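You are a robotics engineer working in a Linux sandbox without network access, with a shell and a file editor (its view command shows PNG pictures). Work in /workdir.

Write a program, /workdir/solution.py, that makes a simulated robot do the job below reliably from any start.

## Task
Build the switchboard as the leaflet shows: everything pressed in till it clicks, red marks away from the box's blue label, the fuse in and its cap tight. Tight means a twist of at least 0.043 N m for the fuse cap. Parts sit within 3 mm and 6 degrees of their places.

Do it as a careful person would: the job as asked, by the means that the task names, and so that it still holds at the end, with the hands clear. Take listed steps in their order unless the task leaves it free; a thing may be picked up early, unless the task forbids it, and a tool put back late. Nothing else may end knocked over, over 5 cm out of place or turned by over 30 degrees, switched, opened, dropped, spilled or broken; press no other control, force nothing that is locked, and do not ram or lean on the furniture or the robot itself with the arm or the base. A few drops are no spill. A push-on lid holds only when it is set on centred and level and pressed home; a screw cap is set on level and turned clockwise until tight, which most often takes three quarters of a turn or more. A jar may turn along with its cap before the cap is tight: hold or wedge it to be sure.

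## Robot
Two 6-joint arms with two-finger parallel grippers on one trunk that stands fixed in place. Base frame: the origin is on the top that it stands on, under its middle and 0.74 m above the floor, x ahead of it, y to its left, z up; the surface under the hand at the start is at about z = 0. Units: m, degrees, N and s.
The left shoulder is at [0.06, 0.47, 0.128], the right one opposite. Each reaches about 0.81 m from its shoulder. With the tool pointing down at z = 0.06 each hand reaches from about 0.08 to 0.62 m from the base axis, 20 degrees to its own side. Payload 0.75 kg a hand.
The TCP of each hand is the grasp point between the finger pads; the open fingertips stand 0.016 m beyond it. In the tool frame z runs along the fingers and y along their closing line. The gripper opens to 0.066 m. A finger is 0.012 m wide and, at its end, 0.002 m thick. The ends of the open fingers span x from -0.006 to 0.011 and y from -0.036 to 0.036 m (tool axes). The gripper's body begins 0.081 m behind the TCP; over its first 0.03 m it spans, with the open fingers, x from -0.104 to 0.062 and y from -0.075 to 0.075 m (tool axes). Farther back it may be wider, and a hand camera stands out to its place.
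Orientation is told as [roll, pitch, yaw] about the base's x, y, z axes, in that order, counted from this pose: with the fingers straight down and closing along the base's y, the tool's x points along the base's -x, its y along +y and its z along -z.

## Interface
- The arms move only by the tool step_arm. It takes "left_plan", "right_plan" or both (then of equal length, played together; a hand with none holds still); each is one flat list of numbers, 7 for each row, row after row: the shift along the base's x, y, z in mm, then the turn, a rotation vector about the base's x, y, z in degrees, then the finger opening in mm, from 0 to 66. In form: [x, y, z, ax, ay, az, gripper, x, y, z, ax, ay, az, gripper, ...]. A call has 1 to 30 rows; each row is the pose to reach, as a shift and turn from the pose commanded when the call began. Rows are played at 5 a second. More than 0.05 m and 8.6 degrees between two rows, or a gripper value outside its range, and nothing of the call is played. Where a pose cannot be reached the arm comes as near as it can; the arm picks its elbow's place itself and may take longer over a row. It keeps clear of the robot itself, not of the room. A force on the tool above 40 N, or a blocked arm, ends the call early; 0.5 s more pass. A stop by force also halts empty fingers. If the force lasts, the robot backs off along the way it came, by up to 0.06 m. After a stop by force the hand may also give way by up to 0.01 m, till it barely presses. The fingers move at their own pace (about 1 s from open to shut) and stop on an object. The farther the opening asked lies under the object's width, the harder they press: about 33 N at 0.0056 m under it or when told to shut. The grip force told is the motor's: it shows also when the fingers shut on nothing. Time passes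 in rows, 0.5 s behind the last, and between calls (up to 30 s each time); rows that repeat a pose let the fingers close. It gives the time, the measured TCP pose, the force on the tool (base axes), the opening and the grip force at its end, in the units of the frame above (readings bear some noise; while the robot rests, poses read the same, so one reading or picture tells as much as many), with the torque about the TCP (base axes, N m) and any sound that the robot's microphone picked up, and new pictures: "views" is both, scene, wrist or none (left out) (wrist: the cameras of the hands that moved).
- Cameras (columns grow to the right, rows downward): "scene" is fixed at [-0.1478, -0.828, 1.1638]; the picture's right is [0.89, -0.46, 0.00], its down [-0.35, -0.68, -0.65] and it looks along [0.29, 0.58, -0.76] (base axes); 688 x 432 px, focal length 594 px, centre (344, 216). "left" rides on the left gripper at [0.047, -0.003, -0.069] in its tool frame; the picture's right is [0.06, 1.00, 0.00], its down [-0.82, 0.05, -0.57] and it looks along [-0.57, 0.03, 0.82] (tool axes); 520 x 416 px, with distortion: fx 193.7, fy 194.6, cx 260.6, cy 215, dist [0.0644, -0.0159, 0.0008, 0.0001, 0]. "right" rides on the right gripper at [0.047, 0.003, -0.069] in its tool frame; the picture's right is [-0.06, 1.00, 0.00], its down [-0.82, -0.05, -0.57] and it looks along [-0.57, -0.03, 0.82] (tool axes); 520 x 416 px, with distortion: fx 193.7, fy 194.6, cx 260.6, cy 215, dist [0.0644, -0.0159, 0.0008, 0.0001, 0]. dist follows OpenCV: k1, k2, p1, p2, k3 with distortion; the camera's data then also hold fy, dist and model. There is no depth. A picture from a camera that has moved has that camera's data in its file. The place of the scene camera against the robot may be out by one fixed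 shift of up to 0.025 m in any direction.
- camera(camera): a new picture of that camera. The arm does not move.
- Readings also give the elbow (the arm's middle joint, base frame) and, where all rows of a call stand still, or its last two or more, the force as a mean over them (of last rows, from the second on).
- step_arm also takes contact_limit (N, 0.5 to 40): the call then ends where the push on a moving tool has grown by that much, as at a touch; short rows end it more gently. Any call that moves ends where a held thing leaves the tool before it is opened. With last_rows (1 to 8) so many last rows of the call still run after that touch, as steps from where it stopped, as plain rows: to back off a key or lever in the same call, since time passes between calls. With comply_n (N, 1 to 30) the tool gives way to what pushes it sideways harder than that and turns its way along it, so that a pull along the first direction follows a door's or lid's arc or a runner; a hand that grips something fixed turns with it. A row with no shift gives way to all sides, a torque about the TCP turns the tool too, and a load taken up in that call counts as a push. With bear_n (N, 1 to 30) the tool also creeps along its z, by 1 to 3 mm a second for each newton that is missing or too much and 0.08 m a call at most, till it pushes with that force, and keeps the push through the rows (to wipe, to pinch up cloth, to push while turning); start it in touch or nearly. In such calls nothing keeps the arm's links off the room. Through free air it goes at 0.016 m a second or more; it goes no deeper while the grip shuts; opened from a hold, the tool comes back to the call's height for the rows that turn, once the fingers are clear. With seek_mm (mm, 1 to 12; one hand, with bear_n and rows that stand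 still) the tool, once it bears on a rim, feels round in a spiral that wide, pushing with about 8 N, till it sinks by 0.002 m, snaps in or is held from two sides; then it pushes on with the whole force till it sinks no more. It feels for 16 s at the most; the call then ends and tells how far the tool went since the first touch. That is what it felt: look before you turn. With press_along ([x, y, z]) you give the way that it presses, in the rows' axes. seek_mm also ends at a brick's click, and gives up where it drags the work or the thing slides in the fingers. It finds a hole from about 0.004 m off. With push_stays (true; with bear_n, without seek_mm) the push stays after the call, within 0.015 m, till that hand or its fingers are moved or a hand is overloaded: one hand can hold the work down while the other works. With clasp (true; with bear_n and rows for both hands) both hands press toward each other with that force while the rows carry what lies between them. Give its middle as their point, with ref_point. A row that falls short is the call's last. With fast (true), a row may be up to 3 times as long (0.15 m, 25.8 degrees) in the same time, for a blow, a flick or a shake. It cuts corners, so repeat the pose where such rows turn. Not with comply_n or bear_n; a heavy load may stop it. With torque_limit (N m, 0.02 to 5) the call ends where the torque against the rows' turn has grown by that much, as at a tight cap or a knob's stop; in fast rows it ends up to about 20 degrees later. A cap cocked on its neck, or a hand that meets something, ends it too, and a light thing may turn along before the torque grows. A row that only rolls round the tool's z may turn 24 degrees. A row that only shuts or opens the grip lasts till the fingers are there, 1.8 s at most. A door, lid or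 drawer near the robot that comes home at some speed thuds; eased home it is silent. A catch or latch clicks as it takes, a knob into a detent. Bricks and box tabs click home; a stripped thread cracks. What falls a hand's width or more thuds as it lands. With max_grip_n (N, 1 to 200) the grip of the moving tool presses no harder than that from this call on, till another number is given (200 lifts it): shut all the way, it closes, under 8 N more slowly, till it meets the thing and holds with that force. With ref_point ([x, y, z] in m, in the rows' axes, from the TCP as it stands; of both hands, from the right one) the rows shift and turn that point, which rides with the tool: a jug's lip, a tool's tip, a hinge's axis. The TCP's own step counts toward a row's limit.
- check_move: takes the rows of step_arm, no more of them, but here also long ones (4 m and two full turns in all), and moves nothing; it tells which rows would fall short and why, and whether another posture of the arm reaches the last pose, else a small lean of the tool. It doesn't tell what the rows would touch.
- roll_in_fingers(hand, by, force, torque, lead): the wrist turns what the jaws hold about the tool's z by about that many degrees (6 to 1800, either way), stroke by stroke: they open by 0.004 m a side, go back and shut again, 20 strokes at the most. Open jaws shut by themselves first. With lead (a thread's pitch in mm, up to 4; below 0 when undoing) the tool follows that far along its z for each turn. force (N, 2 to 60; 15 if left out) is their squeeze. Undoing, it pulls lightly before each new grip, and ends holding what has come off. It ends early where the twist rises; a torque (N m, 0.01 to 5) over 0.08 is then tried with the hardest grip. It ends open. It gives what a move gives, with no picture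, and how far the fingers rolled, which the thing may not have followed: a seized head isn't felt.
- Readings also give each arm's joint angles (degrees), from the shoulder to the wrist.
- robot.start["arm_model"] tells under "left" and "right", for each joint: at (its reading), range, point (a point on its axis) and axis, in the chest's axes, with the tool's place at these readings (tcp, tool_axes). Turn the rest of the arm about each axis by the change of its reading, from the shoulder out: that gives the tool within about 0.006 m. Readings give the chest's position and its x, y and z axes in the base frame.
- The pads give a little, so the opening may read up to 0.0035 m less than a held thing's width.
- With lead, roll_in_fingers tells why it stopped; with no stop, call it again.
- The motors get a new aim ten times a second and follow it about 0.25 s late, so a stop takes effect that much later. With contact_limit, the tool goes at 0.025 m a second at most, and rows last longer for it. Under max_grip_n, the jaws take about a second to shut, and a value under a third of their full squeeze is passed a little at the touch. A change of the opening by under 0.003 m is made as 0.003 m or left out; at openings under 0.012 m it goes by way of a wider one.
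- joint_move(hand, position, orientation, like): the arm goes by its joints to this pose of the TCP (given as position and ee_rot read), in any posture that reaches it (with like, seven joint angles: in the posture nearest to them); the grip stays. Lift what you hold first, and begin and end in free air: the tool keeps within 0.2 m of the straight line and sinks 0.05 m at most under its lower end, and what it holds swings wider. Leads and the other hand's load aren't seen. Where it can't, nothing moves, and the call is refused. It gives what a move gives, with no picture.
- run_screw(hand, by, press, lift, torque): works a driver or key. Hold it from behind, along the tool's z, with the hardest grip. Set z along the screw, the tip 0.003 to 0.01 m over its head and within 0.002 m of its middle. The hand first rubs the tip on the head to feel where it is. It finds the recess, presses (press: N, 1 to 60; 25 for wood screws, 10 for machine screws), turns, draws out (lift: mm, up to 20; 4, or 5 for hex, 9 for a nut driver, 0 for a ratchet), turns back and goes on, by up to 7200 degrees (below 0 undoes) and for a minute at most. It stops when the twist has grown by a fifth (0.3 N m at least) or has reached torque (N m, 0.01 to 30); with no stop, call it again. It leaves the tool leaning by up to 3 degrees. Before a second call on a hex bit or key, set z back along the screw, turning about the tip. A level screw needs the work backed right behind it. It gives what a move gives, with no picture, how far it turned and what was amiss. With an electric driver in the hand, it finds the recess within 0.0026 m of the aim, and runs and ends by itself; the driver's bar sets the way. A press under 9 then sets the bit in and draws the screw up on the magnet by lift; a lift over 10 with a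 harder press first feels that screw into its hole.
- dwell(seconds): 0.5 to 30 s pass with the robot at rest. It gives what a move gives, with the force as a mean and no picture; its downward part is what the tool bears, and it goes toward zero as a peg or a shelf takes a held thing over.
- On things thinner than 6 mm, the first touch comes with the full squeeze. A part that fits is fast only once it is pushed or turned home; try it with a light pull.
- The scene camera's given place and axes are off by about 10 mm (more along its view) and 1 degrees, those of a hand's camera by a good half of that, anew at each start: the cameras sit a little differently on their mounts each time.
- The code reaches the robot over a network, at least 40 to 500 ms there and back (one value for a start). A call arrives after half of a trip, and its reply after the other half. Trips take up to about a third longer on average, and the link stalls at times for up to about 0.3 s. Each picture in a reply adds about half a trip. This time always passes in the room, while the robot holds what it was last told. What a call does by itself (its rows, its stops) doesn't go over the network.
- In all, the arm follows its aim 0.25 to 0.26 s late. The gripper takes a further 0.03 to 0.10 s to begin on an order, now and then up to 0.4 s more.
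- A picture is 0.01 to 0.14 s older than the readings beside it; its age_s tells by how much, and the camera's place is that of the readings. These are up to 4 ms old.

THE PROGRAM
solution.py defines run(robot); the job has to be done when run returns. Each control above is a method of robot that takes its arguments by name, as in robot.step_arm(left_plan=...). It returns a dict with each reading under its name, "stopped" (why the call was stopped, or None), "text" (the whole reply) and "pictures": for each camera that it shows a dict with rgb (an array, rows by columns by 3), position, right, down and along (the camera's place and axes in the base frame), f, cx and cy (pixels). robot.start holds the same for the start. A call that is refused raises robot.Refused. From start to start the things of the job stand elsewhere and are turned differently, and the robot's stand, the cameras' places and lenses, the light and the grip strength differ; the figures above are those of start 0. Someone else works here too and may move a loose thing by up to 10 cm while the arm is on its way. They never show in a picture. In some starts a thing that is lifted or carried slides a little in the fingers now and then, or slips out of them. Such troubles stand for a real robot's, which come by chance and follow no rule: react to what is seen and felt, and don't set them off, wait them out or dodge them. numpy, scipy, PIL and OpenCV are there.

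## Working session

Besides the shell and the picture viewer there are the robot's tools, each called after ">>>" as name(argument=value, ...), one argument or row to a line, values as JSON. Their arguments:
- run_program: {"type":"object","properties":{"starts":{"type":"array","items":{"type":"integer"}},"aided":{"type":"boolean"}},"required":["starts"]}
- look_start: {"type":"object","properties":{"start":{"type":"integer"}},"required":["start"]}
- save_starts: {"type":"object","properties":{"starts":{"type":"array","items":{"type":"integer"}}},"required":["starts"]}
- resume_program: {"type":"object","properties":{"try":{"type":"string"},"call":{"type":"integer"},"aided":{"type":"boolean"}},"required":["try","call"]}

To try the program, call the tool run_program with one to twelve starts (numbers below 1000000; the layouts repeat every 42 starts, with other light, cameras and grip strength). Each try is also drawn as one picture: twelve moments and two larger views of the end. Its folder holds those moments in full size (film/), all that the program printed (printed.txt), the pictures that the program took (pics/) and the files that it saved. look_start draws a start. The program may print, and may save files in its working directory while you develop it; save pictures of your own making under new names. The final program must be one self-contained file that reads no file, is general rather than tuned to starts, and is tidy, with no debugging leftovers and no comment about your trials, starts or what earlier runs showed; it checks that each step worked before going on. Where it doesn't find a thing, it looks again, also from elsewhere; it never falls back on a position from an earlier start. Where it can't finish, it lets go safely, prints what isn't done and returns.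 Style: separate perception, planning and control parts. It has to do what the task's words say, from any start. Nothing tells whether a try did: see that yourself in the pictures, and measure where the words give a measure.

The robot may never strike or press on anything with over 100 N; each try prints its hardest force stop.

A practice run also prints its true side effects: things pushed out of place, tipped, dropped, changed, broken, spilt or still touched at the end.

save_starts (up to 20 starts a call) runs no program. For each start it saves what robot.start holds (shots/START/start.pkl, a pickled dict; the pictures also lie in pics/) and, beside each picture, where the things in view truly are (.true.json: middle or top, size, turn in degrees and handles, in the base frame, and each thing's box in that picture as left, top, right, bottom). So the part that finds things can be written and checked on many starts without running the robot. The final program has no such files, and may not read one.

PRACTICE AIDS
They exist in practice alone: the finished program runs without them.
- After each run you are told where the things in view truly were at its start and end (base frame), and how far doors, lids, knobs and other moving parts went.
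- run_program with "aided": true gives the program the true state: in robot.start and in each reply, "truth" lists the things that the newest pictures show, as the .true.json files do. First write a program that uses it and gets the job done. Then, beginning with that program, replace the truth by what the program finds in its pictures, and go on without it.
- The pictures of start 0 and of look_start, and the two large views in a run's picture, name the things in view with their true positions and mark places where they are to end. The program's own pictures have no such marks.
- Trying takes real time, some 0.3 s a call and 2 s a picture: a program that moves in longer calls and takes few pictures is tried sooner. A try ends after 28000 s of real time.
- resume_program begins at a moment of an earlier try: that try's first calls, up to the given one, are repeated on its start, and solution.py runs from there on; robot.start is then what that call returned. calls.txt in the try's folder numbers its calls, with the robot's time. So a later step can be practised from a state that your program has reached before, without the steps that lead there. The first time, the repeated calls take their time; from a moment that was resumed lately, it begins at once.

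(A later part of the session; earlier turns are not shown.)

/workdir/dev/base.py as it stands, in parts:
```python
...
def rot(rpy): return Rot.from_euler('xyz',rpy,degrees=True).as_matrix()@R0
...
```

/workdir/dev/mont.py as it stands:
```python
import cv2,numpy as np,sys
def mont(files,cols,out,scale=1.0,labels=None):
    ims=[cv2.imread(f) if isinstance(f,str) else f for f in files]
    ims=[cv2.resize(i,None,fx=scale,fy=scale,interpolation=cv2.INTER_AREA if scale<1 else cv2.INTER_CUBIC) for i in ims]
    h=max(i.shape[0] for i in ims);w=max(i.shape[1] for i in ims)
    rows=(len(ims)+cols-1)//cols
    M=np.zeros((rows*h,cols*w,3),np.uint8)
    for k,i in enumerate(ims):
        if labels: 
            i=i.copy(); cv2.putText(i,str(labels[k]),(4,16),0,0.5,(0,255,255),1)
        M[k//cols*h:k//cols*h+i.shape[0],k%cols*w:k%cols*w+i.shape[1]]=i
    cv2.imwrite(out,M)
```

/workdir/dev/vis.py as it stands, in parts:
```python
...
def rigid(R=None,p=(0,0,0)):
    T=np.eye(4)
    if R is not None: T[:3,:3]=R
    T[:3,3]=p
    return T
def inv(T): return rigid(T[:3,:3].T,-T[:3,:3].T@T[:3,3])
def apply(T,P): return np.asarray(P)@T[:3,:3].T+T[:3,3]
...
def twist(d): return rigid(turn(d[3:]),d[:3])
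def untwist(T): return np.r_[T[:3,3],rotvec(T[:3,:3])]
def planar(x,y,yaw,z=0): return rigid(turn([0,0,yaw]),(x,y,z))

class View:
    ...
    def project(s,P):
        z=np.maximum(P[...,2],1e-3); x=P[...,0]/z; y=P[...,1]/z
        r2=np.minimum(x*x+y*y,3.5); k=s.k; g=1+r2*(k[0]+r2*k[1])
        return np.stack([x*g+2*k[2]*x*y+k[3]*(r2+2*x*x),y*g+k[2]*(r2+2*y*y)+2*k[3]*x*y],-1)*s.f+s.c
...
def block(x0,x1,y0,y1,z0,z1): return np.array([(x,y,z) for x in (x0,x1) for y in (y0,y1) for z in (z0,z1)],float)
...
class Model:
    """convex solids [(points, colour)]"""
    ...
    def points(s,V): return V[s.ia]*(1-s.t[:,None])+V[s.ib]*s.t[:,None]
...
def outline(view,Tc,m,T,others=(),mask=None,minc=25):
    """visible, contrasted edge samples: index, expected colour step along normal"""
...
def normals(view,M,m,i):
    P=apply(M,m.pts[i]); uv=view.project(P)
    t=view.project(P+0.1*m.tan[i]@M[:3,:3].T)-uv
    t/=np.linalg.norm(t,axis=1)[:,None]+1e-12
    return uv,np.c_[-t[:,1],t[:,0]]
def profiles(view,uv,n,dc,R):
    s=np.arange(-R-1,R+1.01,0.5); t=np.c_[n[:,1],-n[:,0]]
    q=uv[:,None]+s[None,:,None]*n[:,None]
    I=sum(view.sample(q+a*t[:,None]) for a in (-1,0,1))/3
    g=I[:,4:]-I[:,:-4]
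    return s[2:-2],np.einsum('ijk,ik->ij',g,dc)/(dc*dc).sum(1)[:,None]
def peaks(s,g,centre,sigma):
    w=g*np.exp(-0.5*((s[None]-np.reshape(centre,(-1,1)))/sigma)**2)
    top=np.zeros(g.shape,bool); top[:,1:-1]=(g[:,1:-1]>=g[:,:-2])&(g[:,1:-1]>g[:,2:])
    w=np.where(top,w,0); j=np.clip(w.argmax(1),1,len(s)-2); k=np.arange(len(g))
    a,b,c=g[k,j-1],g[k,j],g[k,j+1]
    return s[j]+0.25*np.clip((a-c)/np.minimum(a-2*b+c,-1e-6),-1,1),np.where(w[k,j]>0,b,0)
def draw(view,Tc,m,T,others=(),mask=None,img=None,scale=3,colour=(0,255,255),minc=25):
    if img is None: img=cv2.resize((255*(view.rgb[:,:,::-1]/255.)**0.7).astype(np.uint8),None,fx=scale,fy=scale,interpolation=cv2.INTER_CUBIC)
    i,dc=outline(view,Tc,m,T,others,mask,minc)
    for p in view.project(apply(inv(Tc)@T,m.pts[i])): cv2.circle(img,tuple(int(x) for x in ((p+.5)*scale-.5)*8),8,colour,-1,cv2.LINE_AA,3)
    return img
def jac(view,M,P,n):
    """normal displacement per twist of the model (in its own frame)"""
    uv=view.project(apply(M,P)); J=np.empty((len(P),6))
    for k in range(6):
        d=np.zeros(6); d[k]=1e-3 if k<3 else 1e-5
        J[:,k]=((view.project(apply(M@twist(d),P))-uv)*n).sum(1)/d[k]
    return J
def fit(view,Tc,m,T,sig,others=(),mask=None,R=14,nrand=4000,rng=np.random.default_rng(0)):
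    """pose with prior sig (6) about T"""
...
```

>>> run_program(
  starts=[1,2,12,16,27,14],
  aided=true,
)

```text
start 1: the program ran to its end; ended at 151 s after 56 calls; force stops 0; side effects: none; picture: runs/007_start1/film.png
truly, at the start (base frame, m): switchboard box middle [0.249, 0.006, 0.02], turned -87.0 degrees; cartridge fuse middle [0.393, -0.326, 0.021], turned -97.0 degrees; switch module middle [0.106, 0.133, 0.011], turned 75.0 degrees; socket module middle [0.07, -0.23, 0.016], turned 53.0 degrees; switch module middle [0.321, 0.308, 0.011], turned 31.0 degrees; socket module middle [0.231, -0.252, 0.016], turned -7.0 degrees; fuse holder module middle [0.48, 0.174, 0.011], turned -134.0 degrees; pilot light module middle [0.191, 0.152, 0.01], turned 4.0 degrees; switch module middle [0.141, 0.344, 0.011], turned 41.0 degrees; bell push module middle [0.476, 0.269, 0.01], turned 89.0 degrees; fan regulator module middle [0.32, -0.256, 0.021], turned 178.0 degrees; regulator knob middle [0.397, -0.141, 0.008], turned -115.0 degrees; fuse cap middle [0.191, -0.331, 0.009], turned -83.0 degrees; cover frame middle [0.403, 0.003, 0.004], turned 78.0 degrees; cover frame middle [0.507, -0.13, 0.004], turned 95.0 degrees; fuse block middle [0.393, -0.326, 0.008], turned -97.0 degrees
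truly, at the end (base frame, m): switchboard box middle [0.249, 0.006, 0.02], turned -87.0 degrees; cartridge fuse middle [0.393, -0.326, 0.021], turned -97.0 degrees; switch module middle [0.106, 0.133, 0.011], turned 75.0 degrees; socket module middle [0.07, -0.23, 0.016], turned 53.0 degrees; switch module middle [0.321, 0.308, 0.011], turned 31.0 degrees; socket module middle [0.231, -0.252, 0.016], turned -7.0 degrees; pilot light module middle [0.191, 0.152, 0.01], turned 4.0 degrees; switch module middle [0.141, 0.344, 0.011], turned 41.0 degrees; bell push module middle [0.476, 0.269, 0.01], turned 89.0 degrees; fan regulator module middle [0.32, -0.256, 0.021], turned 178.0 degrees; regulator knob middle [0.397, -0.141, 0.008], turned -115.0 degrees; fuse cap middle [0.191, -0.331, 0.009], turned -83.0 degrees; cover frame middle [0.403, 0.003, 0.004], turned 78.0 degrees; cover frame middle [0.507, -0.13, 0.004], turned 95.0 degrees; wide lamp collar middle [0.26, 0.52, 0.006], turned -90.0 degrees; lamp oil bowl middle [0.38, 0.515, 0.012], turned -90.0 degrees

start 2: the program ran to its end; ended at 134 s after 56 calls; force stops 0; side effects: none; picture: runs/007_start2/film.png
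truly, at the start (base frame, m): switchboard box middle [0.209, -0.096, 0.02], turned 153.0 degrees; cartridge fuse middle [0.358, -0.396, 0.021], turned -94.0 degrees; switch module middle [0.373, 0.321, 0.011], turned -94.0 degrees; socket module middle [0.41, -0.172, 0.016], turned -176.0 degrees; switch module middle [0.227, 0.059, 0.011], turned -58.0 degrees; socket module middle [0.363, -0.52, 0.016], turned -131.0 degrees; fuse holder module middle [0.337, 0.225, 0.011], turned 96.0 degrees; pilot light module middle [0.082, 0.063, 0.01], turned -140.0 degrees; switch module middle [0.358, 0.086, 0.011], turned 108.0 degrees; bell push module middle [0.263, 0.283, 0.01], turned 148.0 degrees; fan regulator module middle [0.23, -0.277, 0.021], turned -155.0 degrees; regulator knob middle [0.477, -0.046, 0.008], turned -88.0 degrees; fuse cap middle [0.376, -0.112, 0.009], turned 25.0 degrees; cover frame middle [0.497, 0.171, 0.004], turned 0.0 degrees; cover frame middle [0.457, -0.311, 0.004], turned 99.0 degrees; switchboard leaflet middle [0.658, -0.119, 0.133], turned -92.0 degrees
truly, at the end (base frame, m): switchboard box middle [0.209, -0.096, 0.02], turned 153.0 degrees; cartridge fuse middle [0.358, -0.396, 0.021], turned -94.0 degrees; switch module middle [0.373, 0.321, 0.011], turned -94.0 degrees; socket module middle [0.41, -0.172, 0.016], turned -176.0 degrees; switch module middle [0.227, 0.059, 0.011], turned -58.0 degrees; socket module middle [0.363, -0.52, 0.016], turned -131.0 degrees; fuse holder module middle [0.337, 0.225, 0.011], turned 96.0 degrees; pilot light module middle [0.082, 0.063, 0.01], turned -140.0 degrees; switch module middle [0.358, 0.086, 0.011], turned 108.0 degrees; bell push module middle [0.263, 0.283, 0.01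], turned 148.0 degrees; fan regulator module middle [0.23, -0.277, 0.021], turned -155.0 degrees; regulator knob middle [0.477, -0.046, 0.008], turned -88.0 degrees; fuse cap middle [0.376, -0.112, 0.009], turned 25.0 degrees; cover frame middle [0.497, 0.171, 0.004], turned 0.0 degrees; cover frame middle [0.457, -0.311, 0.004], turned 99.0 degrees; long lamp stem middle [0.26, 0.5, 0.04], turned -90.0 degrees

start 12: the program ran to its end; ended at 160 s after 56 calls; force stops 0; side effects: none; picture: runs/007_start12/film.png
truly, at the start (base frame, m): switchboard box middle [0.25, 0.005, 0.02], turned -90.0 degrees; cartridge fuse middle [0.195, -0.354, 0.021], turned -66.0 degrees; switch module middle [0.101, 0.127, 0.011], turned 12.0 degrees; socket module middle [0.136, -0.269, 0.016], turned 51.0 degrees; switch module middle [0.26, 0.156, 0.011], turned -11.0 degrees; socket module middle [0.203, -0.18, 0.016], turned 48.0 degrees; fuse holder module middle [0.213, 0.39, 0.011], turned 74.0 degrees; pilot light module middle [0.392, 0.014, 0.01], turned -76.0 degrees; switch module middle [0.199, 0.3, 0.011], turned -65.0 degrees; bell push module middle [0.17, 0.209, 0.01], turned -150.0 degrees; fan regulator module middle [0.346, -0.359, 0.021], turned 141.0 degrees; regulator knob middle [0.4, 0.082, 0.008], turned 136.0 degrees; fuse cap middle [0.101, -0.348, 0.009], turned -153.0 degrees; cover frame middle [0.318, 0.298, 0.004], turned 76.0 degrees; cover frame middle [0.396, -0.138, 0.004], turned -85.0 degrees; fuse block middle [0.195, -0.354, 0.008], turned -66.0 degrees
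truly, at the end (base frame, m): switchboard box middle [0.25, 0.005, 0.02], turned -90.0 degrees; cartridge fuse middle [0.195, -0.354, 0.021], turned -66.0 degrees; switch module middle [0.101, 0.127, 0.011], turned 12.0 degrees; socket module middle [0.136, -0.269, 0.016], turned 51.0 degrees; switch module middle [0.26, 0.156, 0.011], turned -11.0 degrees; socket module middle [0.203, -0.18, 0.016], turned 48.0 degrees; pilot light module middle [0.392, 0.014, 0.01], turned -76.0 degrees; switch module middle [0.199, 0.3, 0.011], turned -65.0 degrees; bell push module middle [0.17, 0.209, 0.01], turned -150.0 degrees; fan regulator module middle [0.346, -0.359, 0.021], turned 141.0 degrees; regulator knob middle [0.4, 0.082, 0.008], turned 136.0 degrees; fuse cap middle [0.101, -0.348, 0.009], turned -153.0 degrees; cover frame middle [0.318, 0.298, 0.004], turned 76.0 degrees; cover frame middle [0.396, -0.138, 0.004], turned -85.0 degrees; lamp oil bowl middle [0.28, 0.515, 0.012], turned -90.0 degrees; fuse block middle [0.195, -0.354, 0.008], turned -66.0 degrees

start 16: the program ran to its end; ended at 155 s after 56 calls; force stops 0; side effects: none; picture: runs/007_start16/film.png
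truly, at the start (base frame, m): switchboard box middle [0.3, 0.055, 0.02], turned -90.0 degrees; cartridge fuse middle [0.299, -0.305, 0.021], turned -97.0 degrees; switch module middle [0.173, 0.089, 0.011], turned -138.0 degrees; socket module middle [0.028, -0.295, 0.016], turned 90.0 degrees; switch module middle [0.416, 0.101, 0.011], turned 49.0 degrees; socket module middle [0.473, -0.107, 0.016], turned -157.0 degrees; fuse holder module middle [0.25, 0.346, 0.011], turned -57.0 degrees; pilot light module middle [0.448, 0.211, 0.01], turned 107.0 degrees; switch module middle [0.067, 0.162, 0.011], turned -136.0 degrees; bell push module middle [0.313, 0.2, 0.01], turned -40.0 degrees; fan regulator module middle [0.203, -0.076, 0.021], turned -89.0 degrees; regulator knob middle [0.199, -0.225, 0.008], turned 175.0 degrees; fuse cap middle [0.457, 0.002, 0.009], turned -144.0 degrees; cover frame middle [0.369, 0.387, 0.004], turned 54.0 degrees; cover frame middle [0.491, -0.264, 0.004], turned -9.0 degrees; switchboard leaflet middle [0.619, 0.055, 0.133], turned -90.0 degrees
truly, at the end (base frame, m): switchboard box middle [0.3, 0.055, 0.02], turned -90.0 degrees; cartridge fuse middle [0.299, -0.305, 0.021], turned -97.0 degrees; switch module middle [0.173, 0.089, 0.011], turned -138.0 degrees; socket module middle [0.028, -0.295, 0.016], turned 90.0 degrees; switch module middle [0.416, 0.101, 0.011], turned 49.0 degrees; socket module middle [0.473, -0.107, 0.016], turned -157.0 degrees; fuse holder module middle [0.25, 0.346, 0.011], turned -57.0 degrees; pilot light module middle [0.448, 0.211, 0.01], turned 107.0 degrees; switch module middle [0.067, 0.162, 0.011], turned -136.0 degrees; bell push module middle [0.313, 0.2, 0.01], turned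 -40.0 degrees; fan regulator module middle [0.203, -0.076, 0.021], turned -89.0 degrees; regulator knob middle [0.199, -0.225, 0.008], turned 175.0 degrees; fuse cap middle [0.457, 0.002, 0.009], turned -144.0 degrees; cover frame middle [0.369, 0.387, 0.004], turned 54.0 degrees; cover frame middle [0.491, -0.264, 0.004], turned -9.0 degrees; fuse block middle [0.299, -0.305, 0.008], turned -97.0 degrees

start 27: the program ran to its end; ended at 143 s after 56 calls; force stops 0; side effects: none; picture: runs/007_start27/film.png
truly, at the start (base frame, m): switchboard box middle [0.31, -0.05, 0.02], turned -90.0 degrees; cartridge fuse middle [0.231, -0.271, 0.021], turned -120.0 degrees; switch module middle [0.305, 0.222, 0.011], turned 129.0 degrees; socket module middle [0.16, 0.123, 0.016], turned -1.0 degrees; switch module middle [0.167, -0.014, 0.011], turned -2.0 degrees; socket module middle [0.47, -0.168, 0.016], turned 99.0 degrees; fuse holder module middle [0.196, 0.36, 0.011], turned 83.0 degrees; pilot light module middle [0.463, -0.096, 0.01], turned -138.0 degrees; switch module middle [0.208, 0.267, 0.011], turned 2.0 degrees; bell push module middle [0.364, 0.123, 0.01], turned 176.0 degrees; fan regulator module middle [0.096, -0.259, 0.021], turned 87.0 degrees; regulator knob middle [0.149, -0.088, 0.008], turned -99.0 degrees; fuse cap middle [0.205, -0.337, 0.009], turned -119.0 degrees; cover frame middle [0.449, 0.192, 0.004], turned -80.0 degrees; cover frame middle [0.382, -0.292, 0.004], turned 36.0 degrees; fuse block middle [0.231, -0.271, 0.008], turned -120.0 degrees
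truly, at the end (base frame, m): switchboard box middle [0.31, -0.05, 0.02], turned -90.0 degrees; cartridge fuse middle [0.231, -0.271, 0.021], turned -120.0 degrees; switch module middle [0.305, 0.222, 0.011], turned 129.0 degrees; socket module middle [0.16, 0.123, 0.016], turned -1.0 degrees; switch module middle [0.167, -0.014, 0.011], turned -2.0 degrees; socket module middle [0.47, -0.168, 0.016], turned 99.0 degrees; fuse holder module middle [0.196, 0.36, 0.011], turned 83.0 degrees; pilot light module middle [0.463, -0.096, 0.01], turned -138.0 degrees; switch module middle [0.208, 0.267, 0.011], turned 2.0 degrees; bell push module middle [0.364, 0.123, 0.01], turned 176.0 degrees; fan regulator module middle [0.096, -0.259, 0.021], turned 87.0 degrees; regulator knob middle [0.149, -0.088, 0.008], turned -99.0 degrees; fuse cap middle [0.205, -0.337, 0.009], turned -119.0 degrees; cover frame middle [0.449, 0.192, 0.004], turned -80.0 degrees; cover frame middle [0.382, -0.292, 0.004], turned 36.0 degrees; lamp oil bowl middle [0.33, 0.465, 0.012], turned -90.0 degrees

start 14: the program ran to its end; ended at 139 s after 56 calls; force stops 0; side effects: none; picture: runs/007_start14/film.png
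truly, at the start (base frame, m): switchboard box middle [0.29, -0.019, 0.02], turned 83.0 degrees; switch module middle [0.47, 0.103, 0.011], turned 9.0 degrees; socket module middle [0.381, 0.12, 0.016], turned -175.0 degrees; switch module middle [0.283, 0.224, 0.011], turned 121.0 degrees; socket module middle [0.451, -0.151, 0.016], turned -131.0 degrees; fuse holder module middle [0.13, -0.008, 0.011], turned 8.0 degrees; pilot light module middle [0.232, 0.122, 0.01], turned -61.0 degrees; switch module middle [0.142, 0.188, 0.011], turned -46.0 degrees; bell push module middle [0.143, 0.118, 0.01], turned -118.0 degrees; fan regulator module middle [0.085, -0.35, 0.021], turned -86.0 degrees; regulator knob middle [0.469, -0.078, 0.008], turned 125.0 degrees; fuse cap middle [0.299, -0.459, 0.009], turned -62.0 degrees; cover frame middle [0.405, 0.266, 0.004], turned 72.0 degrees; cover frame middle [0.322, -0.293, 0.004], turned -74.0 degrees; fuse block middle [0.195, -0.248, 0.008], turned -67.0 degrees; switchboard leaflet middle [0.619, -0.045, 0.133], turned -90.0 degrees
truly, at the end (base frame, m): switchboard box middle [0.29, -0.019, 0.02], turned 83.0 degrees; switch module middle [0.47, 0.103, 0.011], turned 9.0 degrees; socket module middle [0.381, 0.12, 0.016], turned -175.0 degrees; switch module middle [0.283, 0.224, 0.011], turned 121.0 degrees; socket module middle [0.451, -0.151, 0.016], turned -131.0 degrees; fuse holder module middle [0.13, -0.008, 0.011], turned 8.0 degrees; pilot light module middle [0.232, 0.122, 0.01], turned -61.0 degrees; switch module middle [0.142, 0.188, 0.011], turned -46.0 degrees; bell push module middle [0.143, 0.118, 0.01], turned -118.0 degrees; regulator knob middle [0.469, -0.078, 0.008], turned 125.0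 degrees; fuse cap middle [0.299, -0.459, 0.009], turned -62.0 degrees; cover frame middle [0.405, 0.266, 0.004], turned 72.0 degrees; cover frame middle [0.322, -0.293, 0.004], turned -74.0 degrees; lamp oil bowl middle [0.33, 0.465, 0.012], turned -90.0 degrees; wide lamp collar middle [0.21, 0.47, 0.006], turned -90.0 degrees; long lamp stem middle [0.21, 0.55, 0.04], turned -90.0 degrees
```

```bash
cd /workdir/dev; ls -la --time-style=full-iso ../runs/007_*/log.pkl | cut -c24-; cat ../runs/007_*/printed.txt | cut -c1-160 | head -12; python3 -c "
from mont import *
import pickle
L=pickle.load(open('../runs/007_start2/log.pkl','rb'))
I=[(p['rgb'][:,:,::-1],r[c+'_opening']) for n,k,r in L[1:] for c,p in r.get('pictures',{}).items()]
print([o for i,o in I[:10]])
g=lambda i:(255*np.clip(i/150.,0,1)**0.6).astype('uint8')
mont([g(I[k][0]) for k in (0,2,3,7)],2,'m1.png',scale=1.8)
"
```

```text
t 34941979 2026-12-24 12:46:45.938255693 +0000 ../runs/007_start1/log.pkl
t 34942000 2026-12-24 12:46:48.742255811 +0000 ../runs/007_start12/log.pkl
t 34942114 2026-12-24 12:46:44.190255619 +0000 ../runs/007_start14/log.pkl
t 34941915 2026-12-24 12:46:53.810256025 +0000 ../runs/007_start16/log.pkl
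t 34941034 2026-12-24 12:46:43.519550877 +0000 ../runs/007_start2/log.pkl
t 34942200 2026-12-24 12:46:51.202255915 +0000 ../runs/007_start27/log.pkl
[0.0661, 0.0441, 0.022, 0.0, 0.0655, 0.0661, 0.0441, 0.022, 0.0, 0.0661]
```

View /workdir/dev/m1.png

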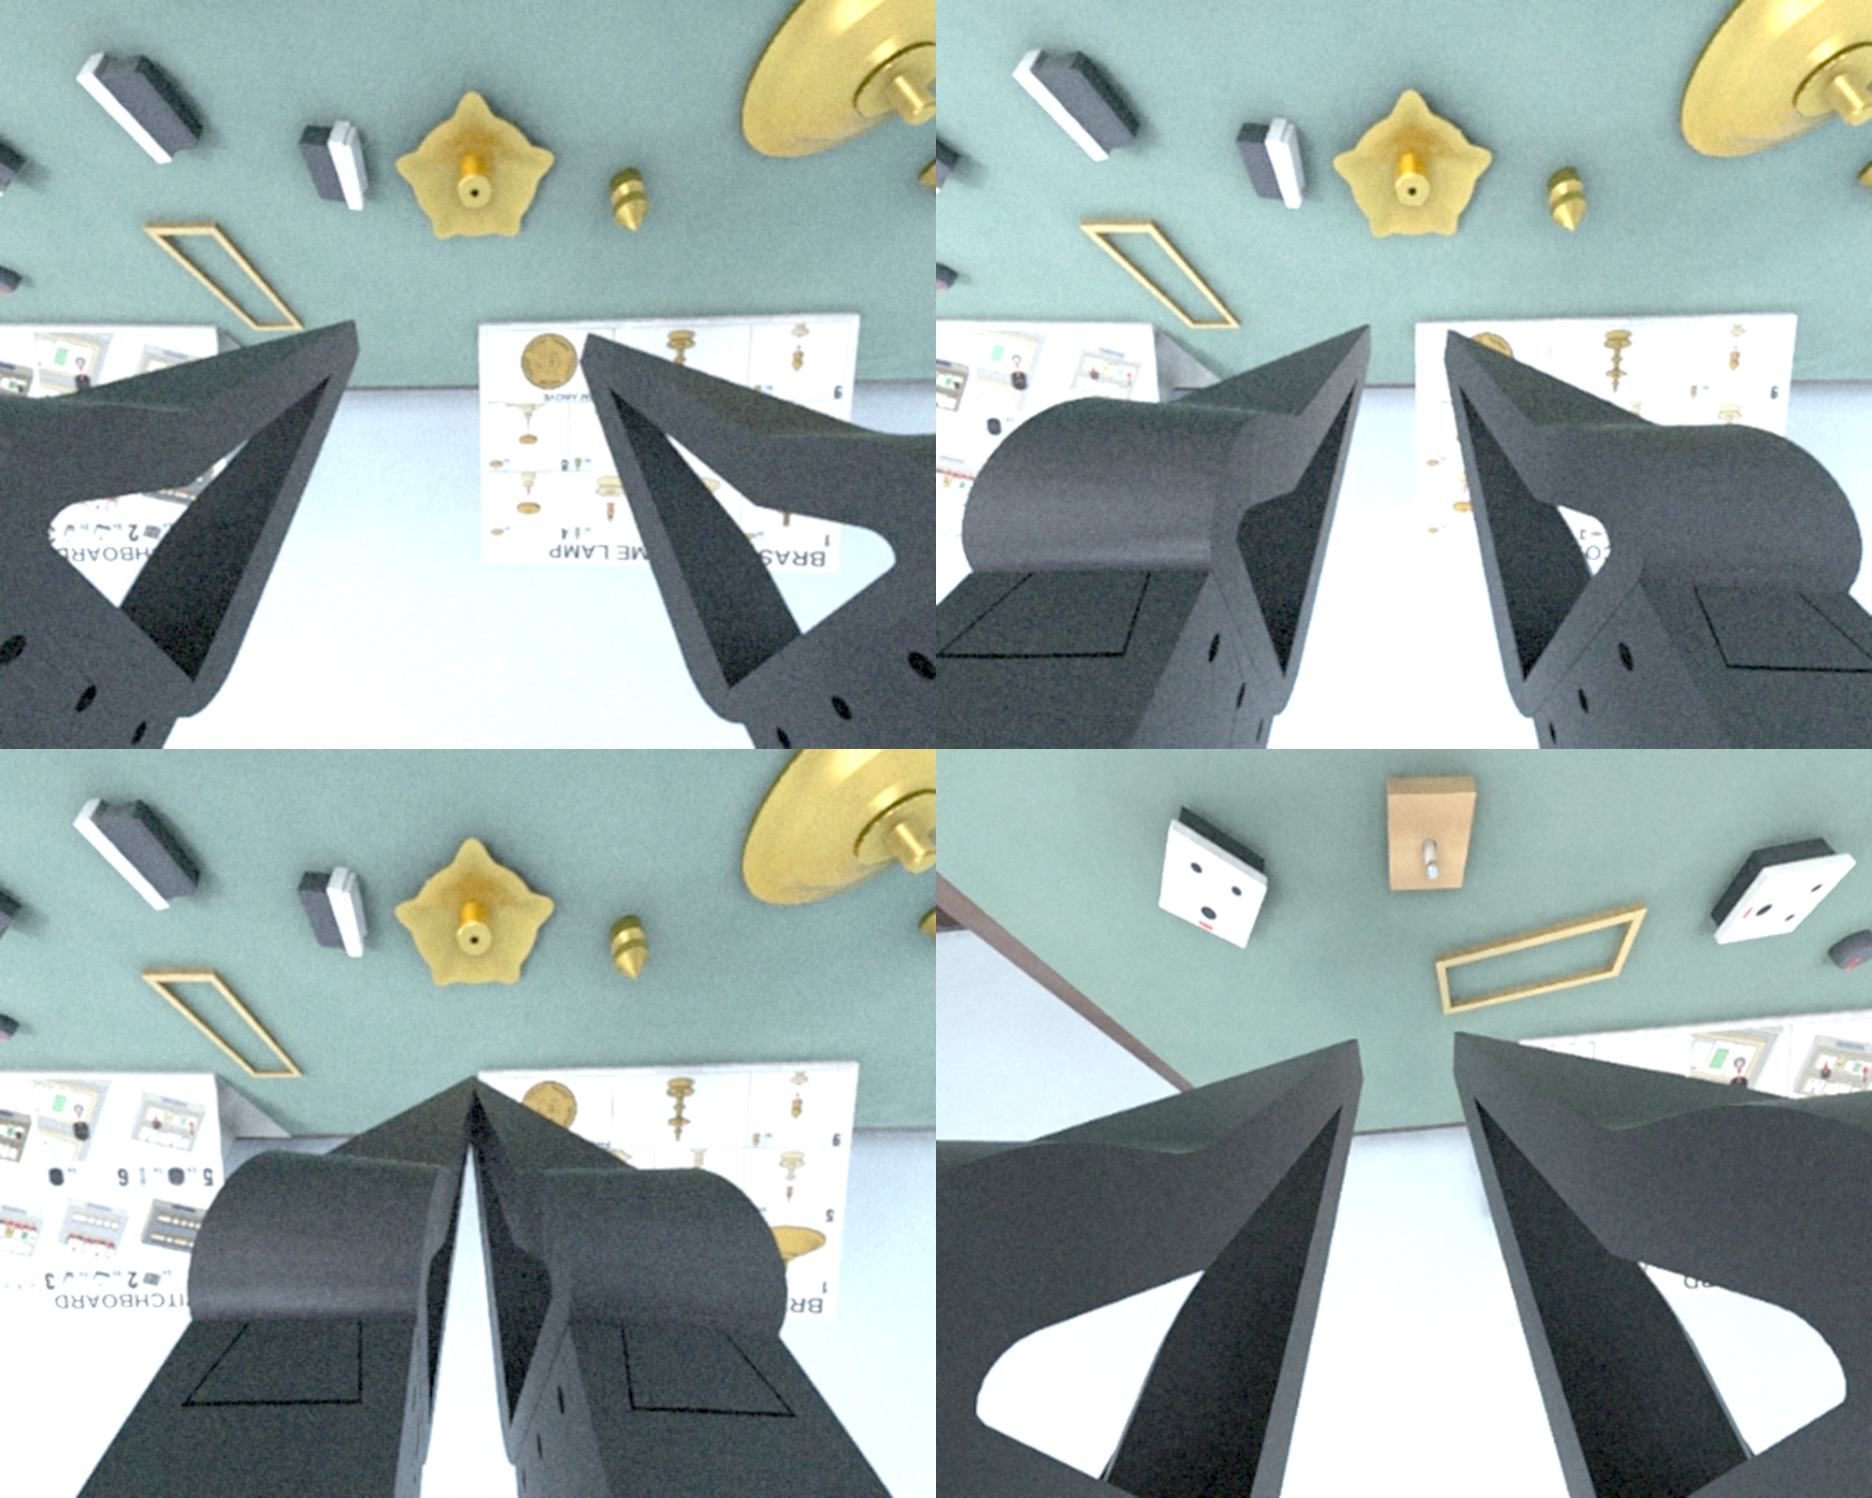

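```bash
cd /workdir/dev; cat > t2.py <<'E'
from vis import *; from mont import mont
from base import rot
import pickle,glob
from scipy.optimize import least_squares
def tool(r,h): return rigid(rot(r[h+'_ee_rot']),np.array(r[h+'_position'])*1000)
cams=[]
for d in sorted(glob.glob('../runs/007_*')):
    L=pickle.load(open(d+'/log.pkl','rb'))
    for h in ('left','right'):
        I=[(View(r['pictures'][h]),r[h+'_opening']*1000,tool(r,h)) for n,k,r in L[1:] if h in r.get('pictures',{})]
        Ms=np.array([untwist(inv(t)@v.T) for v,o,t in I])
        cams.append((h,[i[:2] for i in I[:3]]+[I[4][:2]],Ms))
for h in ('left','right'):
    A=np.concatenate([c[2] for c in cams if c[0]==h]); 
    R=Rot.from_rotvec(A[:,3:]).mean().as_matrix(); print(h,A[:,:3].mean(0),A[:,:3].std(0)); print(np.round(R,4))
    globals()['N'+h]=rigid(R,A[:,:3].mean(0))
NOM={'left':Nleft,'right':Nright}
# q: A(x,y,z) B(x,y,z) topdir(dx,dy per -z) innerdir(dx,dy per -z)
def pts(q,half):
    A,B=q[:3],q[3:6]; out=[]
    for sg in (1,-1):
        for P,Q,n in ((A+np.r_[q[6:8],-1]*32,A,24),(A,B,6),(B,B+np.r_[q[8:10],-1]*45,30)):
            t=np.linspace(.08,.92,n)[:,None] if n>6 else np.linspace(.2,.8,n)[:,None]
            X=P+(Q-P)*t+[0,half,0]; D=np.tile((Q-P)*sg,(n,1))
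            out.append(np.c_[X*[1,sg,1],D*[1,sg,1]])
    return np.concatenate(out)
def proj(v,Tc,X):
    P=apply(inv(Tc),X[:,:3]); uv=v.project(P); t=v.project(P+0.002*X[:,3:]@Tc[:3,:3])-uv; t/=np.linalg.norm(t,axis=1)[:,None]
    return uv,np.c_[-t[:,1],t[:,0]]
# silhouette by threshold for start
def contour(v):
    dark=(cv2.GaussianBlur(v.img,(0,0),1).mean(2)<np.median(v.img[20:140].mean(2))*0.68).astype(np.uint8)
    n,lab=cv2.connectedComponents(dark); keep=np.unique(np.r_[lab[220:,0],lab[220:,-1]]); M=np.isin(lab,keep[keep>0]).astype(np.uint8)
    c=cv2.findContours(M,cv2.RETR_EXTERNAL,cv2.CHAIN_APPROX_NONE)[0]; M=cv2.drawContours(M*0,c,-1,1,-1)
    return cv2.distanceTransform(1-M,cv2.DIST_L2,5)-cv2.distanceTransform(M,cv2.DIST_L2,5)
SD=[[contour(v) for v,o in c[1]] for c in cams]
q0=np.array([6,0,16,-6,0,16,.25,.3,-.1,0.])
def res(x,meas=None):
    q=x[:10]; R=[]
    for k,(h,I,_) in enumerate(cams):
        d=x[10+6*k:16+6*k]; Tc=rigid(None,d[:3])@NOM[h]@twist(np.r_[0,0,0,d[3:]/57.3])
        for j,(v,o) in enumerate(I):
            uv,n=proj(v,Tc,pts(q,o/2))
            if meas is None:
                from scipy.ndimage import map_coordinates
                R.append(map_coordinates(SD[k][j],uv.T[::-1],order=1,mode='nearest'))
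            else:
                p,w=meas[k][j]; R.append(((uv-p)*n).sum(1)*w)
        R.append(d/np.array([5,5,5,.6,.6,.6])*.5)
    return np.concatenate(R)
x=np.r_[q0,np.zeros(6*len(cams))]
x=least_squares(res,x,loss='soft_l1',f_scale=2,max_nfev=25).x
for it in range(3):
    meas=[]
    for k,(h,I,_) in enumerate(cams):
        d=x[10+6*k:16+6*k]; Tc=rigid(None,d[:3])@NOM[h]@twist(np.r_[0,0,0,d[3:]/57.3]); meas.append([])
        for v,o in I:
            uv,n=proj(v,Tc,pts(x[:10],o/2))
            s,g=profiles(v,uv,n,np.full((len(uv),3),50.),4)
            if np.median(g.max(1))<np.median(-g.min(1)): g=-g
            oo,a=peaks(s,g,0,2); meas[-1].append((uv+oo[:,None]*n,np.clip(a/.3,0,1)))
    S=least_squares(res,x,loss='cauchy',f_scale=.3,args=(meas,),max_nfev=20); x=S.x
    print(np.round(x[:10],3),np.median(np.abs(S.fun)))
print(np.round(x[10:].reshape(-1,6),2))
pickle.dump((x,NOM),open('fing.pkl','wb'))
ims=[]
for k,j in ((2,0),(2,2),(3,0),(3,2)):
    h,I,_=cams[k]; d=x[10+6*k:16+6*k]; Tc=rigid(None,d[:3])@NOM[h]@twist(np.r_[0,0,0,d[3:]/57.3]); v,o=I[j]
    img=cv2.resize((255*np.clip(v.img[:,:,::-1]/150,0,1)**.6).astype('uint8'),None,fx=3,fy=3)
    for p in proj(v,Tc,pts(x[:10],o/2))[0]: cv2.circle(img,tuple(int(a) for a in p*3+1),2,(0,0,255),-1)
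    ims.append(img[450:1000,280:1280])
mont(ims,2,'m1.png')
E
time python3 t2.py
```

```text
left [ 46.71455078  -2.86511253 -68.64091997] [0.43645047 0.46046879 0.21647281]
[[ 5.930e-02 -8.168e-01 -5.738e-01]
 [ 9.982e-01  4.870e-02  3.390e-02]
 [ 3.000e-04 -5.748e-01  8.183e-01]]
right [ 46.88734505   2.62342828 -68.29373414] [0.36777183 0.37683232 0.21272157]
[[-6.020e-02 -8.167e-01 -5.739e-01]
 [ 9.982e-01 -4.930e-02 -3.460e-02]
 [-1.000e-04 -5.749e-01  8.182e-01]]
[ 7.797  0.258 16.344 -2.008 -0.146 15.065  0.173  0.519 -0.375  0.105] 0.10051473134079297
[ 7.693  0.248 16.058 -2.149 -0.158 14.88   0.183  0.485 -0.374  0.105] 0.09275782231210558
[ 7.685  0.254 16.064 -2.148 -0.157 14.873  0.183  0.485 -0.374  0.105] 0.09129571611339617
[[ -0.19   0.17  -0.04   0.13   0.22  -0.25]
 [ -5.87   2.95   3.11  -0.33   0.21   0.35]
 [  3.95  -0.1   -0.81   0.22   0.72  -0.12]
 [ -0.6    2.3   -3.72   0.49   0.47   0.22]
 [  1.88   0.69 -13.64   0.08   0.28   0.42]
 [ -4.07   7.32   1.16  -0.19  -0.34  -0.46]
 [ -4.06   6.31   3.09  -0.06   0.71  -0.93]
 [  0.32   3.96  -5.7   -0.14   0.16   0.41]
 [  2.76  -1.73  -7.93   0.64   0.65   0.11]
 [-11.64  -0.36   5.41  -0.51  -0.38   0.19]
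 [  4.08  -0.04  -4.65   0.21   0.75  -0.52]
 [ -0.47  -3.46   5.91  -0.32  -0.26  -0.06]]
real	0m52.111s
user	1m0.656s
sys	0m0.404s
```

View /workdir/dev/m1.png

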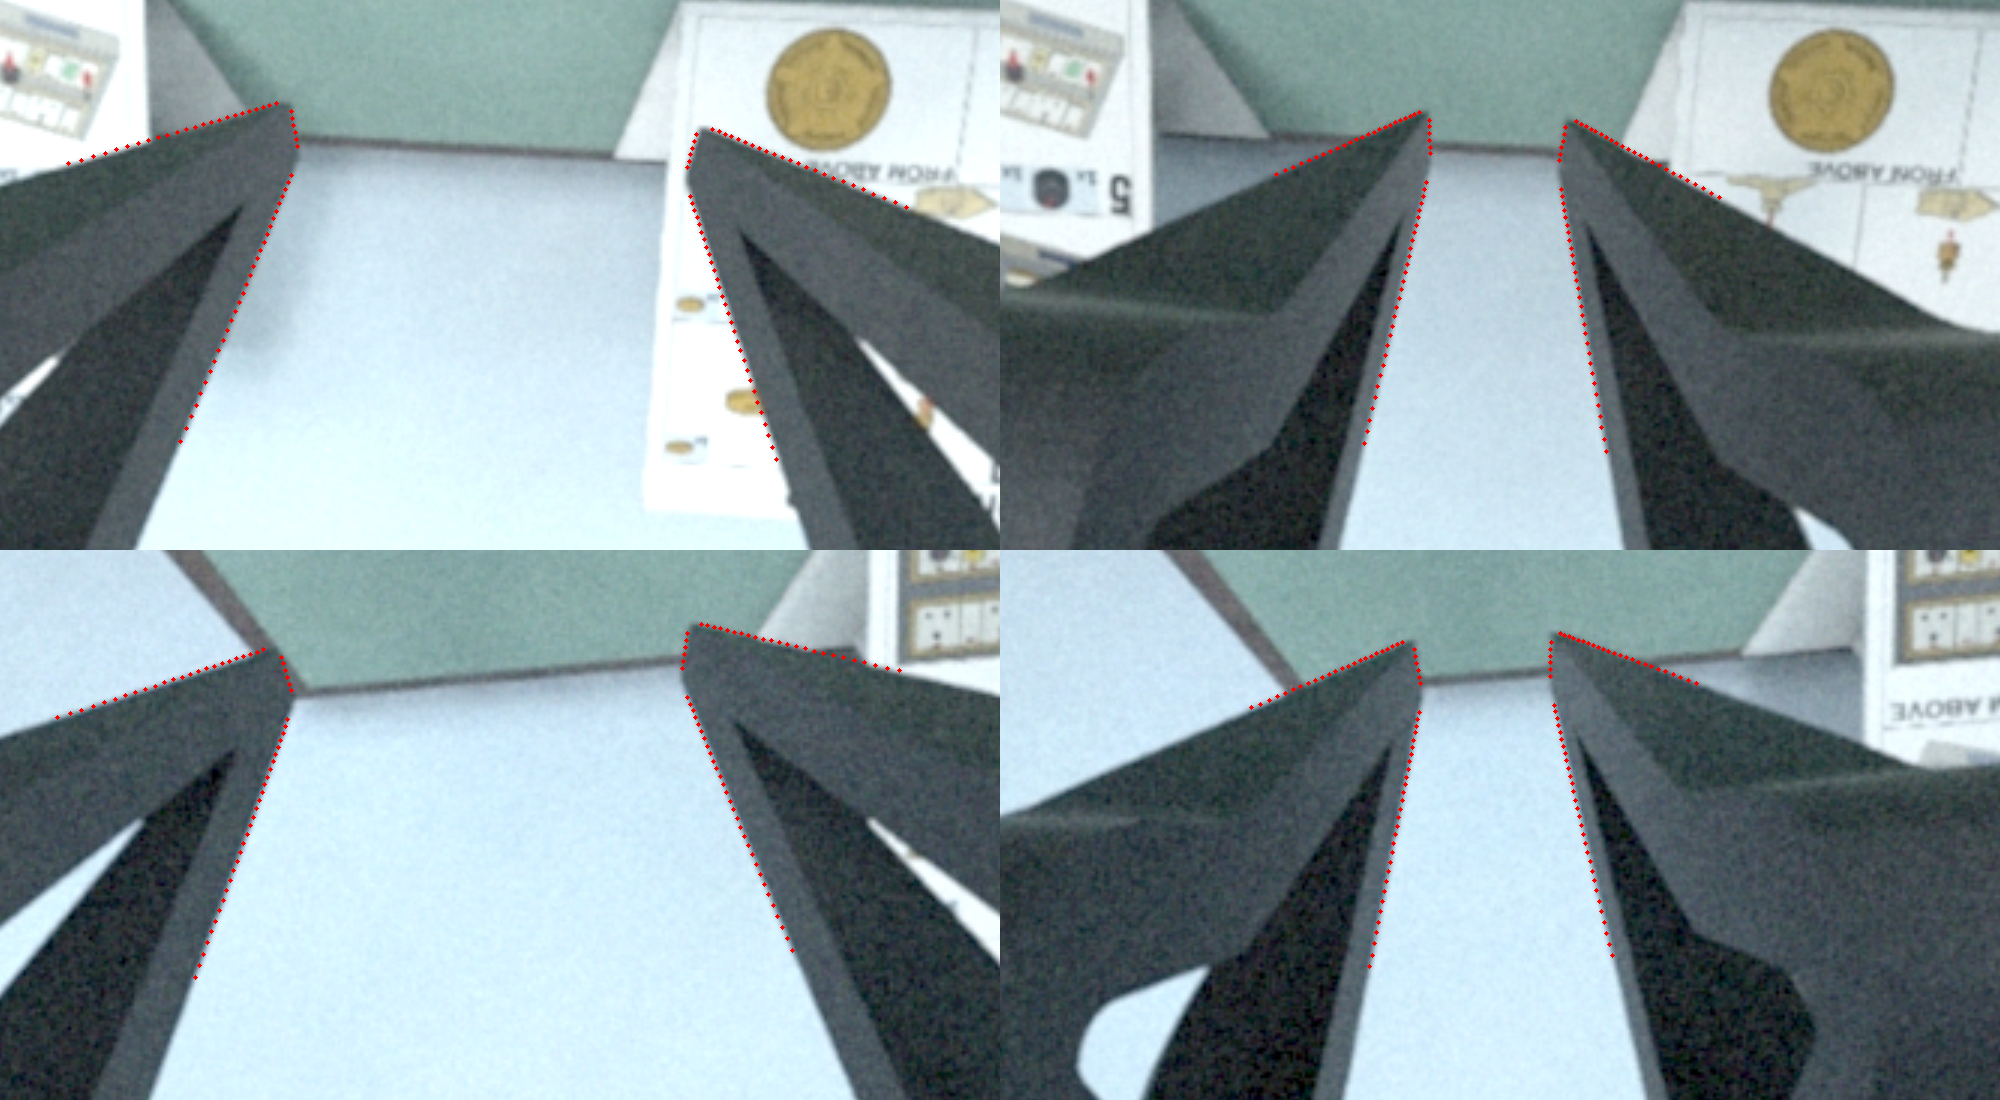

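```bash
cd /workdir/dev; cat >> vis.py <<'E'

FA,FB,FTOP,FIN=np.array([7.685,.254,16.06]),np.array([-2.148,-.157,14.87]),np.array([.183,.485,-1]),np.array([-.374,.105,-1])
def finger_mask(view,mount,opening,margin=3):
    h,w=view.img.shape[:2]; M=np.zeros((h,w),np.uint8)
    for sg in (1,-1):
        P=np.array([FA+FTOP*t for t in (42,30,15,0)]+[FB+FIN*t for t in (0,25,50,65)])
        uv=view.project(apply(inv(mount),(P+[0,opening/2,0])*[1,sg,1])); e=w*(sg>0)+sg*200
        poly=np.r_[[(e,uv[0,1]-12),(uv[0,0],uv[0,1]-6)],uv[1:],[(uv[-1,0],h+400),(e,h+400)]]
        cv2.fillPoly(M,[np.rint(poly).astype(np.int32)],1)
    return cv2.dilate(M,np.ones((2*margin+1,)*2,np.uint8))>0
def shape_bundle(build,q,obs,sigq,iters=3,sigT=(9,9,9,.1,.1,.1),minc=25):
    """obs: list of [view,Tc,T,mask]; refines q and each T"""
    q=np.array(q,float); q0=q.copy(); nq=len(q)
    for it in range(iters):
        m=Model(build(q),1.5); V=lambda q: np.concatenate([p for p,_ in build(q)])
        dP=[(m.points(V(q+1e-3*e))-m.pts) for e in np.eye(nq)]
        H=np.diag(1/np.array(sigq,float)**2); b=-H@(q-q0); back=[]; rr=[]
        for o in obs:
            v,Tc,T,mk=o; i,dc=outline(v,Tc,m,T,(),mk,minc); M=inv(Tc)@T; uv,n=normals(v,M,m,i)
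            J=jac(v,M,m.pts[i],n); K=np.array([((v.project(apply(M,m.pts[i]+d[i]))-uv)*n).sum(1)/1e-3 for d in dP]).T
            sg=max(.6,2.5*.7**it)
            s,g=profiles(v,uv,n,dc,5); r,a=peaks(s,g,0,1.5*sg); w=np.clip(a/.25,0,1)**2/(1+(r/sg)**2)**2
            A=np.linalg.inv(J.T@(J*w[:,None])+np.diag(1/np.array(sigT)**2)); B=J.T@(K*w[:,None]); c=J.T@(w*r)
            H+=K.T@(K*w[:,None])-B.T@A@B; b+=K.T@(w*r)-B.T@A@c; back.append((A,B,c)); rr.append(np.abs(r[a>.15]))
        dq=np.linalg.solve(H,b); q+=dq
        for o,(A,B,c) in zip(obs,back): o[2]=o[2]@twist(A@(c-B@dq))
    print('q',np.round(q,2),'sd',np.round(np.sqrt(np.diag(np.linalg.inv(H))),2),'med res',np.median(np.concatenate(rr)))
    return q
E
cat > t3.py <<'E'
from vis import *; from mont import mont
from base import rot
import pickle,glob
x,NOM=pickle.load(open('fing.pkl','rb'))
def tool(r,h): return rigid(rot(r[h+'_ee_rot']),np.array(r[h+'_position'])*1000)
CREAM=(160,168,168);PLATE=(95,105,122);DARK=(25,25,28)
def box(q):
    rim,pitch,yc,hy,div,th,zp,X,Y=q
    S=[(block(-X,X,-Y,-Y+rim,0,40),CREAM),(block(-X,X,Y-rim,Y,0,40),CREAM),(block(-X,-X+rim,-Y+rim,Y-rim,0,40),CREAM),(block(X-rim,X,-Y+rim,Y-rim,0,40),CREAM)]
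    x,y=X-rim,Y-rim; z0=40-th
    S+=[(block(-x,x,a,b,z0,zp),PLATE) for a,b in ((-y,-yc-hy),(-yc+hy,yc-hy),(yc+hy,y))]
    for c,cuts in ((yc,(-2,0,1)),(-yc,(-2,-1,0,1))):
        S+=[(block(a,b,c-hy,c+hy,z0,zp),PLATE) for a,b in [(-x,-3*pitch+div),(3*pitch-div,x)]+[(k*pitch-div,k*pitch+div) for k in cuts]]
    S.append((block(-x,x,-y,y,1,15),DARK))
    return S
q=np.array([3,22.5,37,19.5,1.6,12,40.,88,78]); m=Model(box(q))
k=0; D=[]; obs=[]
for d in sorted(glob.glob('../runs/007_*')):
    L=pickle.load(open(d+'/log.pkl','rb'))
    t=[t for t in L[0][2]['truth'] if t['name']=='switchboard box'][0]
    Tb=planar(t['centre'][0]*1000,t['centre'][1]*1000,np.radians(t['yaw']))
    for h in ('left','right'):
        e=x[10+6*k:16+6*k]; mount=rigid(None,e[:3])@NOM[h]@twist(np.r_[0,0,0,e[3:]/57.3]); k+=1
        I=[r for n,_,r in L[1:] if h in r.get('pictures',{})][5:]
        off=[]
        for r in I:
            v=View(r['pictures'][h]); Tt=tool(r,h); Tc=Tt@mount; mk=finger_mask(v,mount,66)
            off.append(untwist(inv(Tt)@v.T@inv(NOM[h]))*[1,1,1,57.3,57.3,57.3])
            best=None
            for _ in range(3):
                T,sc,n=fit(v,Tc,m,Tb,[5,5,4,.025,.025,.03],mask=mk,R=24)
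                T,sc,n=fit(v,Tc,m,T,[3,3,3,.02,.02,.02],mask=mk,R=8)
                if best is None or sc>best[1]: best=T,sc,n
                if sc>.7: break
            T,sc,n=best
            D.append(dict(run=d,h=h,Tt=Tt,Tb=Tb,mount=mount,q=r[h+'_joint angles'],sc=sc,n=n,vT=v.T,F=r[h+'_wrist_force'],obs=[v,Tc,T,mk]))
        print(d,h,np.round(np.mean(off,0),2),np.round(np.std(off,0),2),np.round([a['sc'] for a in D[-20:]],1))
obs=[a['obs'] for a in D if a['sc']>.55 and a['n']>500]
q=shape_bundle(box,q,obs[::4],[1,1,2,2,1,3,1,.01,.3],6)
m=Model(box(q))
for a in D:
    v,Tc,T,mk=a.pop('obs'); T,a['sc'],a['n']=fit(v,Tc,m,T,[3,3,3,.03,.03,.03],mask=mk,R=6); a['M']=inv(Tc)@T
pickle.dump(D,open('arm.pkl','wb'))
mont([draw(o[0],o[1],m,o[2],mask=o[3],scale=2)[:600] for o in obs[::4][3:40:10]],2,'m1.png')
E
time python3 t3.py
```

```text
../runs/007_start1 left [ 0.12  0.28 -0.05  0.01  0.01 -0.07] [0.38 0.29 0.2  0.05 0.05 0.03] [0.8 0.8 0.8 0.8 0.8 0.8 0.7 0.8 0.8 0.8 0.8 0.7 0.7 0.8 0.8 0.8 0.8 0.8
 0.7 0.7]
../runs/007_start1 right [-0.11  0.18 -0.09 -0.02  0.01 -0.08] [0.35 0.33 0.15 0.06 0.04 0.03] [0.7 0.8 0.8 0.8 0.8 0.8 0.7 0.7 0.7 0.8 0.8 0.7 0.7 0.8 0.8 0.8 0.8 0.8
 0.7 0.7]
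../runs/007_start12 left [ 0.05  0.28 -0.07  0.    0.02  0.05] [0.42 0.4  0.16 0.05 0.05 0.04] [0.7 0.8 0.7 0.6 0.8 0.7 0.8 0.7 0.8 0.8 0.7 0.7 0.8 0.8 0.7 0.7 0.8 0.8
 0.7 0.7]
../runs/007_start12 right [-0.07  0.04 -0.1  -0.03 -0.03  0.04] [0.38 0.34 0.19 0.05 0.04 0.03] [0.4 0.4 0.7 0.6 0.8 0.8 0.5 0.4 0.4 0.8 0.5 0.3 0.4 0.4 0.4 0.8 0.3 0.8
 0.4 0.7]
../runs/007_start14 left [-0.03  0.14 -0.02  0.03  0.04  0.01] [0.43 0.33 0.2  0.07 0.08 0.04] [0.8 0.8 0.7 0.7 0.8 0.7 0.7 0.7 0.8 0.8 0.8 0.7 0.7 0.8 0.7 0.8 0.8 0.8
 0.8 0.8]
../runs/007_start14 right [-0.06 -0.11  0.01 -0.04 -0.01  0.03] [0.35 0.32 0.19 0.06 0.06 0.04] [0.8 0.8 0.8 0.8 0.8 0.8 0.8 0.7 0.8 0.8 0.8 0.8 0.7 0.7 0.8 0.8 0.8 0.8
 0.8 0.7]
../runs/007_start16 left [-0.05  0.09 -0.05 -0.   -0.05 -0.06] [0.39 0.39 0.15 0.05 0.06 0.03] [0.8 0.8 0.8 0.8 0.8 0.8 0.7 0.8 0.8 0.8 0.8 0.7 0.8 0.8 0.7 0.8 0.8 0.8
 0.8 0.8]
../runs/007_start16 right [ 0.08 -0.02 -0.09  0.02  0.03 -0.06] [0.36 0.36 0.24 0.06 0.06 0.03] [0.8 0.8 0.8 0.7 0.8 0.8 0.7 0.8 0.7 0.8 0.8 0.7 0.7 0.8 0.7 0.8 0.7 0.8
 0.8 0.7]
../runs/007_start2 left [-0.1   0.15 -0.04 -0.04 -0.03  0.02] [0.49 0.39 0.21 0.05 0.04 0.03] [0.8 0.8 0.7 0.5 0.7 0.8 0.5 0.5 0.5 0.7 0.8 0.5 0.8 0.8 0.8 0.7 0.7 0.8
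 0.8 0.8]
../runs/007_start2 right [ 0.03 -0.18 -0.02  0.03 -0.02  0.03] [0.35 0.44 0.21 0.04 0.04 0.03] [0.8 0.8 0.8 0.9 0.8 0.7 0.7 0.7 0.7 0.8 0.8 0.8 0.8 0.7 0.8 0.8 0.8 0.8
 0.8 0.8]
../runs/007_start27 left [ 0.04 -0.34 -0.05  0.   -0.02  0.04] [0.46 0.54 0.22 0.05 0.04 0.03] [0.8 0.8 0.8 0.7 0.8 0.8 0.8 0.8 0.7 0.8 0.8 0.7 0.8 0.7 0.7 0.8 0.8 0.8
 0.8 0.8]
../runs/007_start27 right [ 0.35 -0.09  0.    0.    0.01  0.05] [0.38 0.4  0.21 0.05 0.05 0.03] [0.7 0.8 0.8 0.7 0.8 0.8 0.7 0.8 0.7 0.8 0.8 0.8 0.8 0.8 0.7 0.8 0.8 0.8
 0.7 0.7]
q [ 3.02 22.5  39.02 19.44  1.57 11.71 39.97 88.   78.04] sd [0.01 0.   0.01 0.01 0.01 0.03 0.01 0.01 0.01] med res 0.11700745899828743
real	1m34.415s
user	2m58.324s
sys	0m7.195s
```

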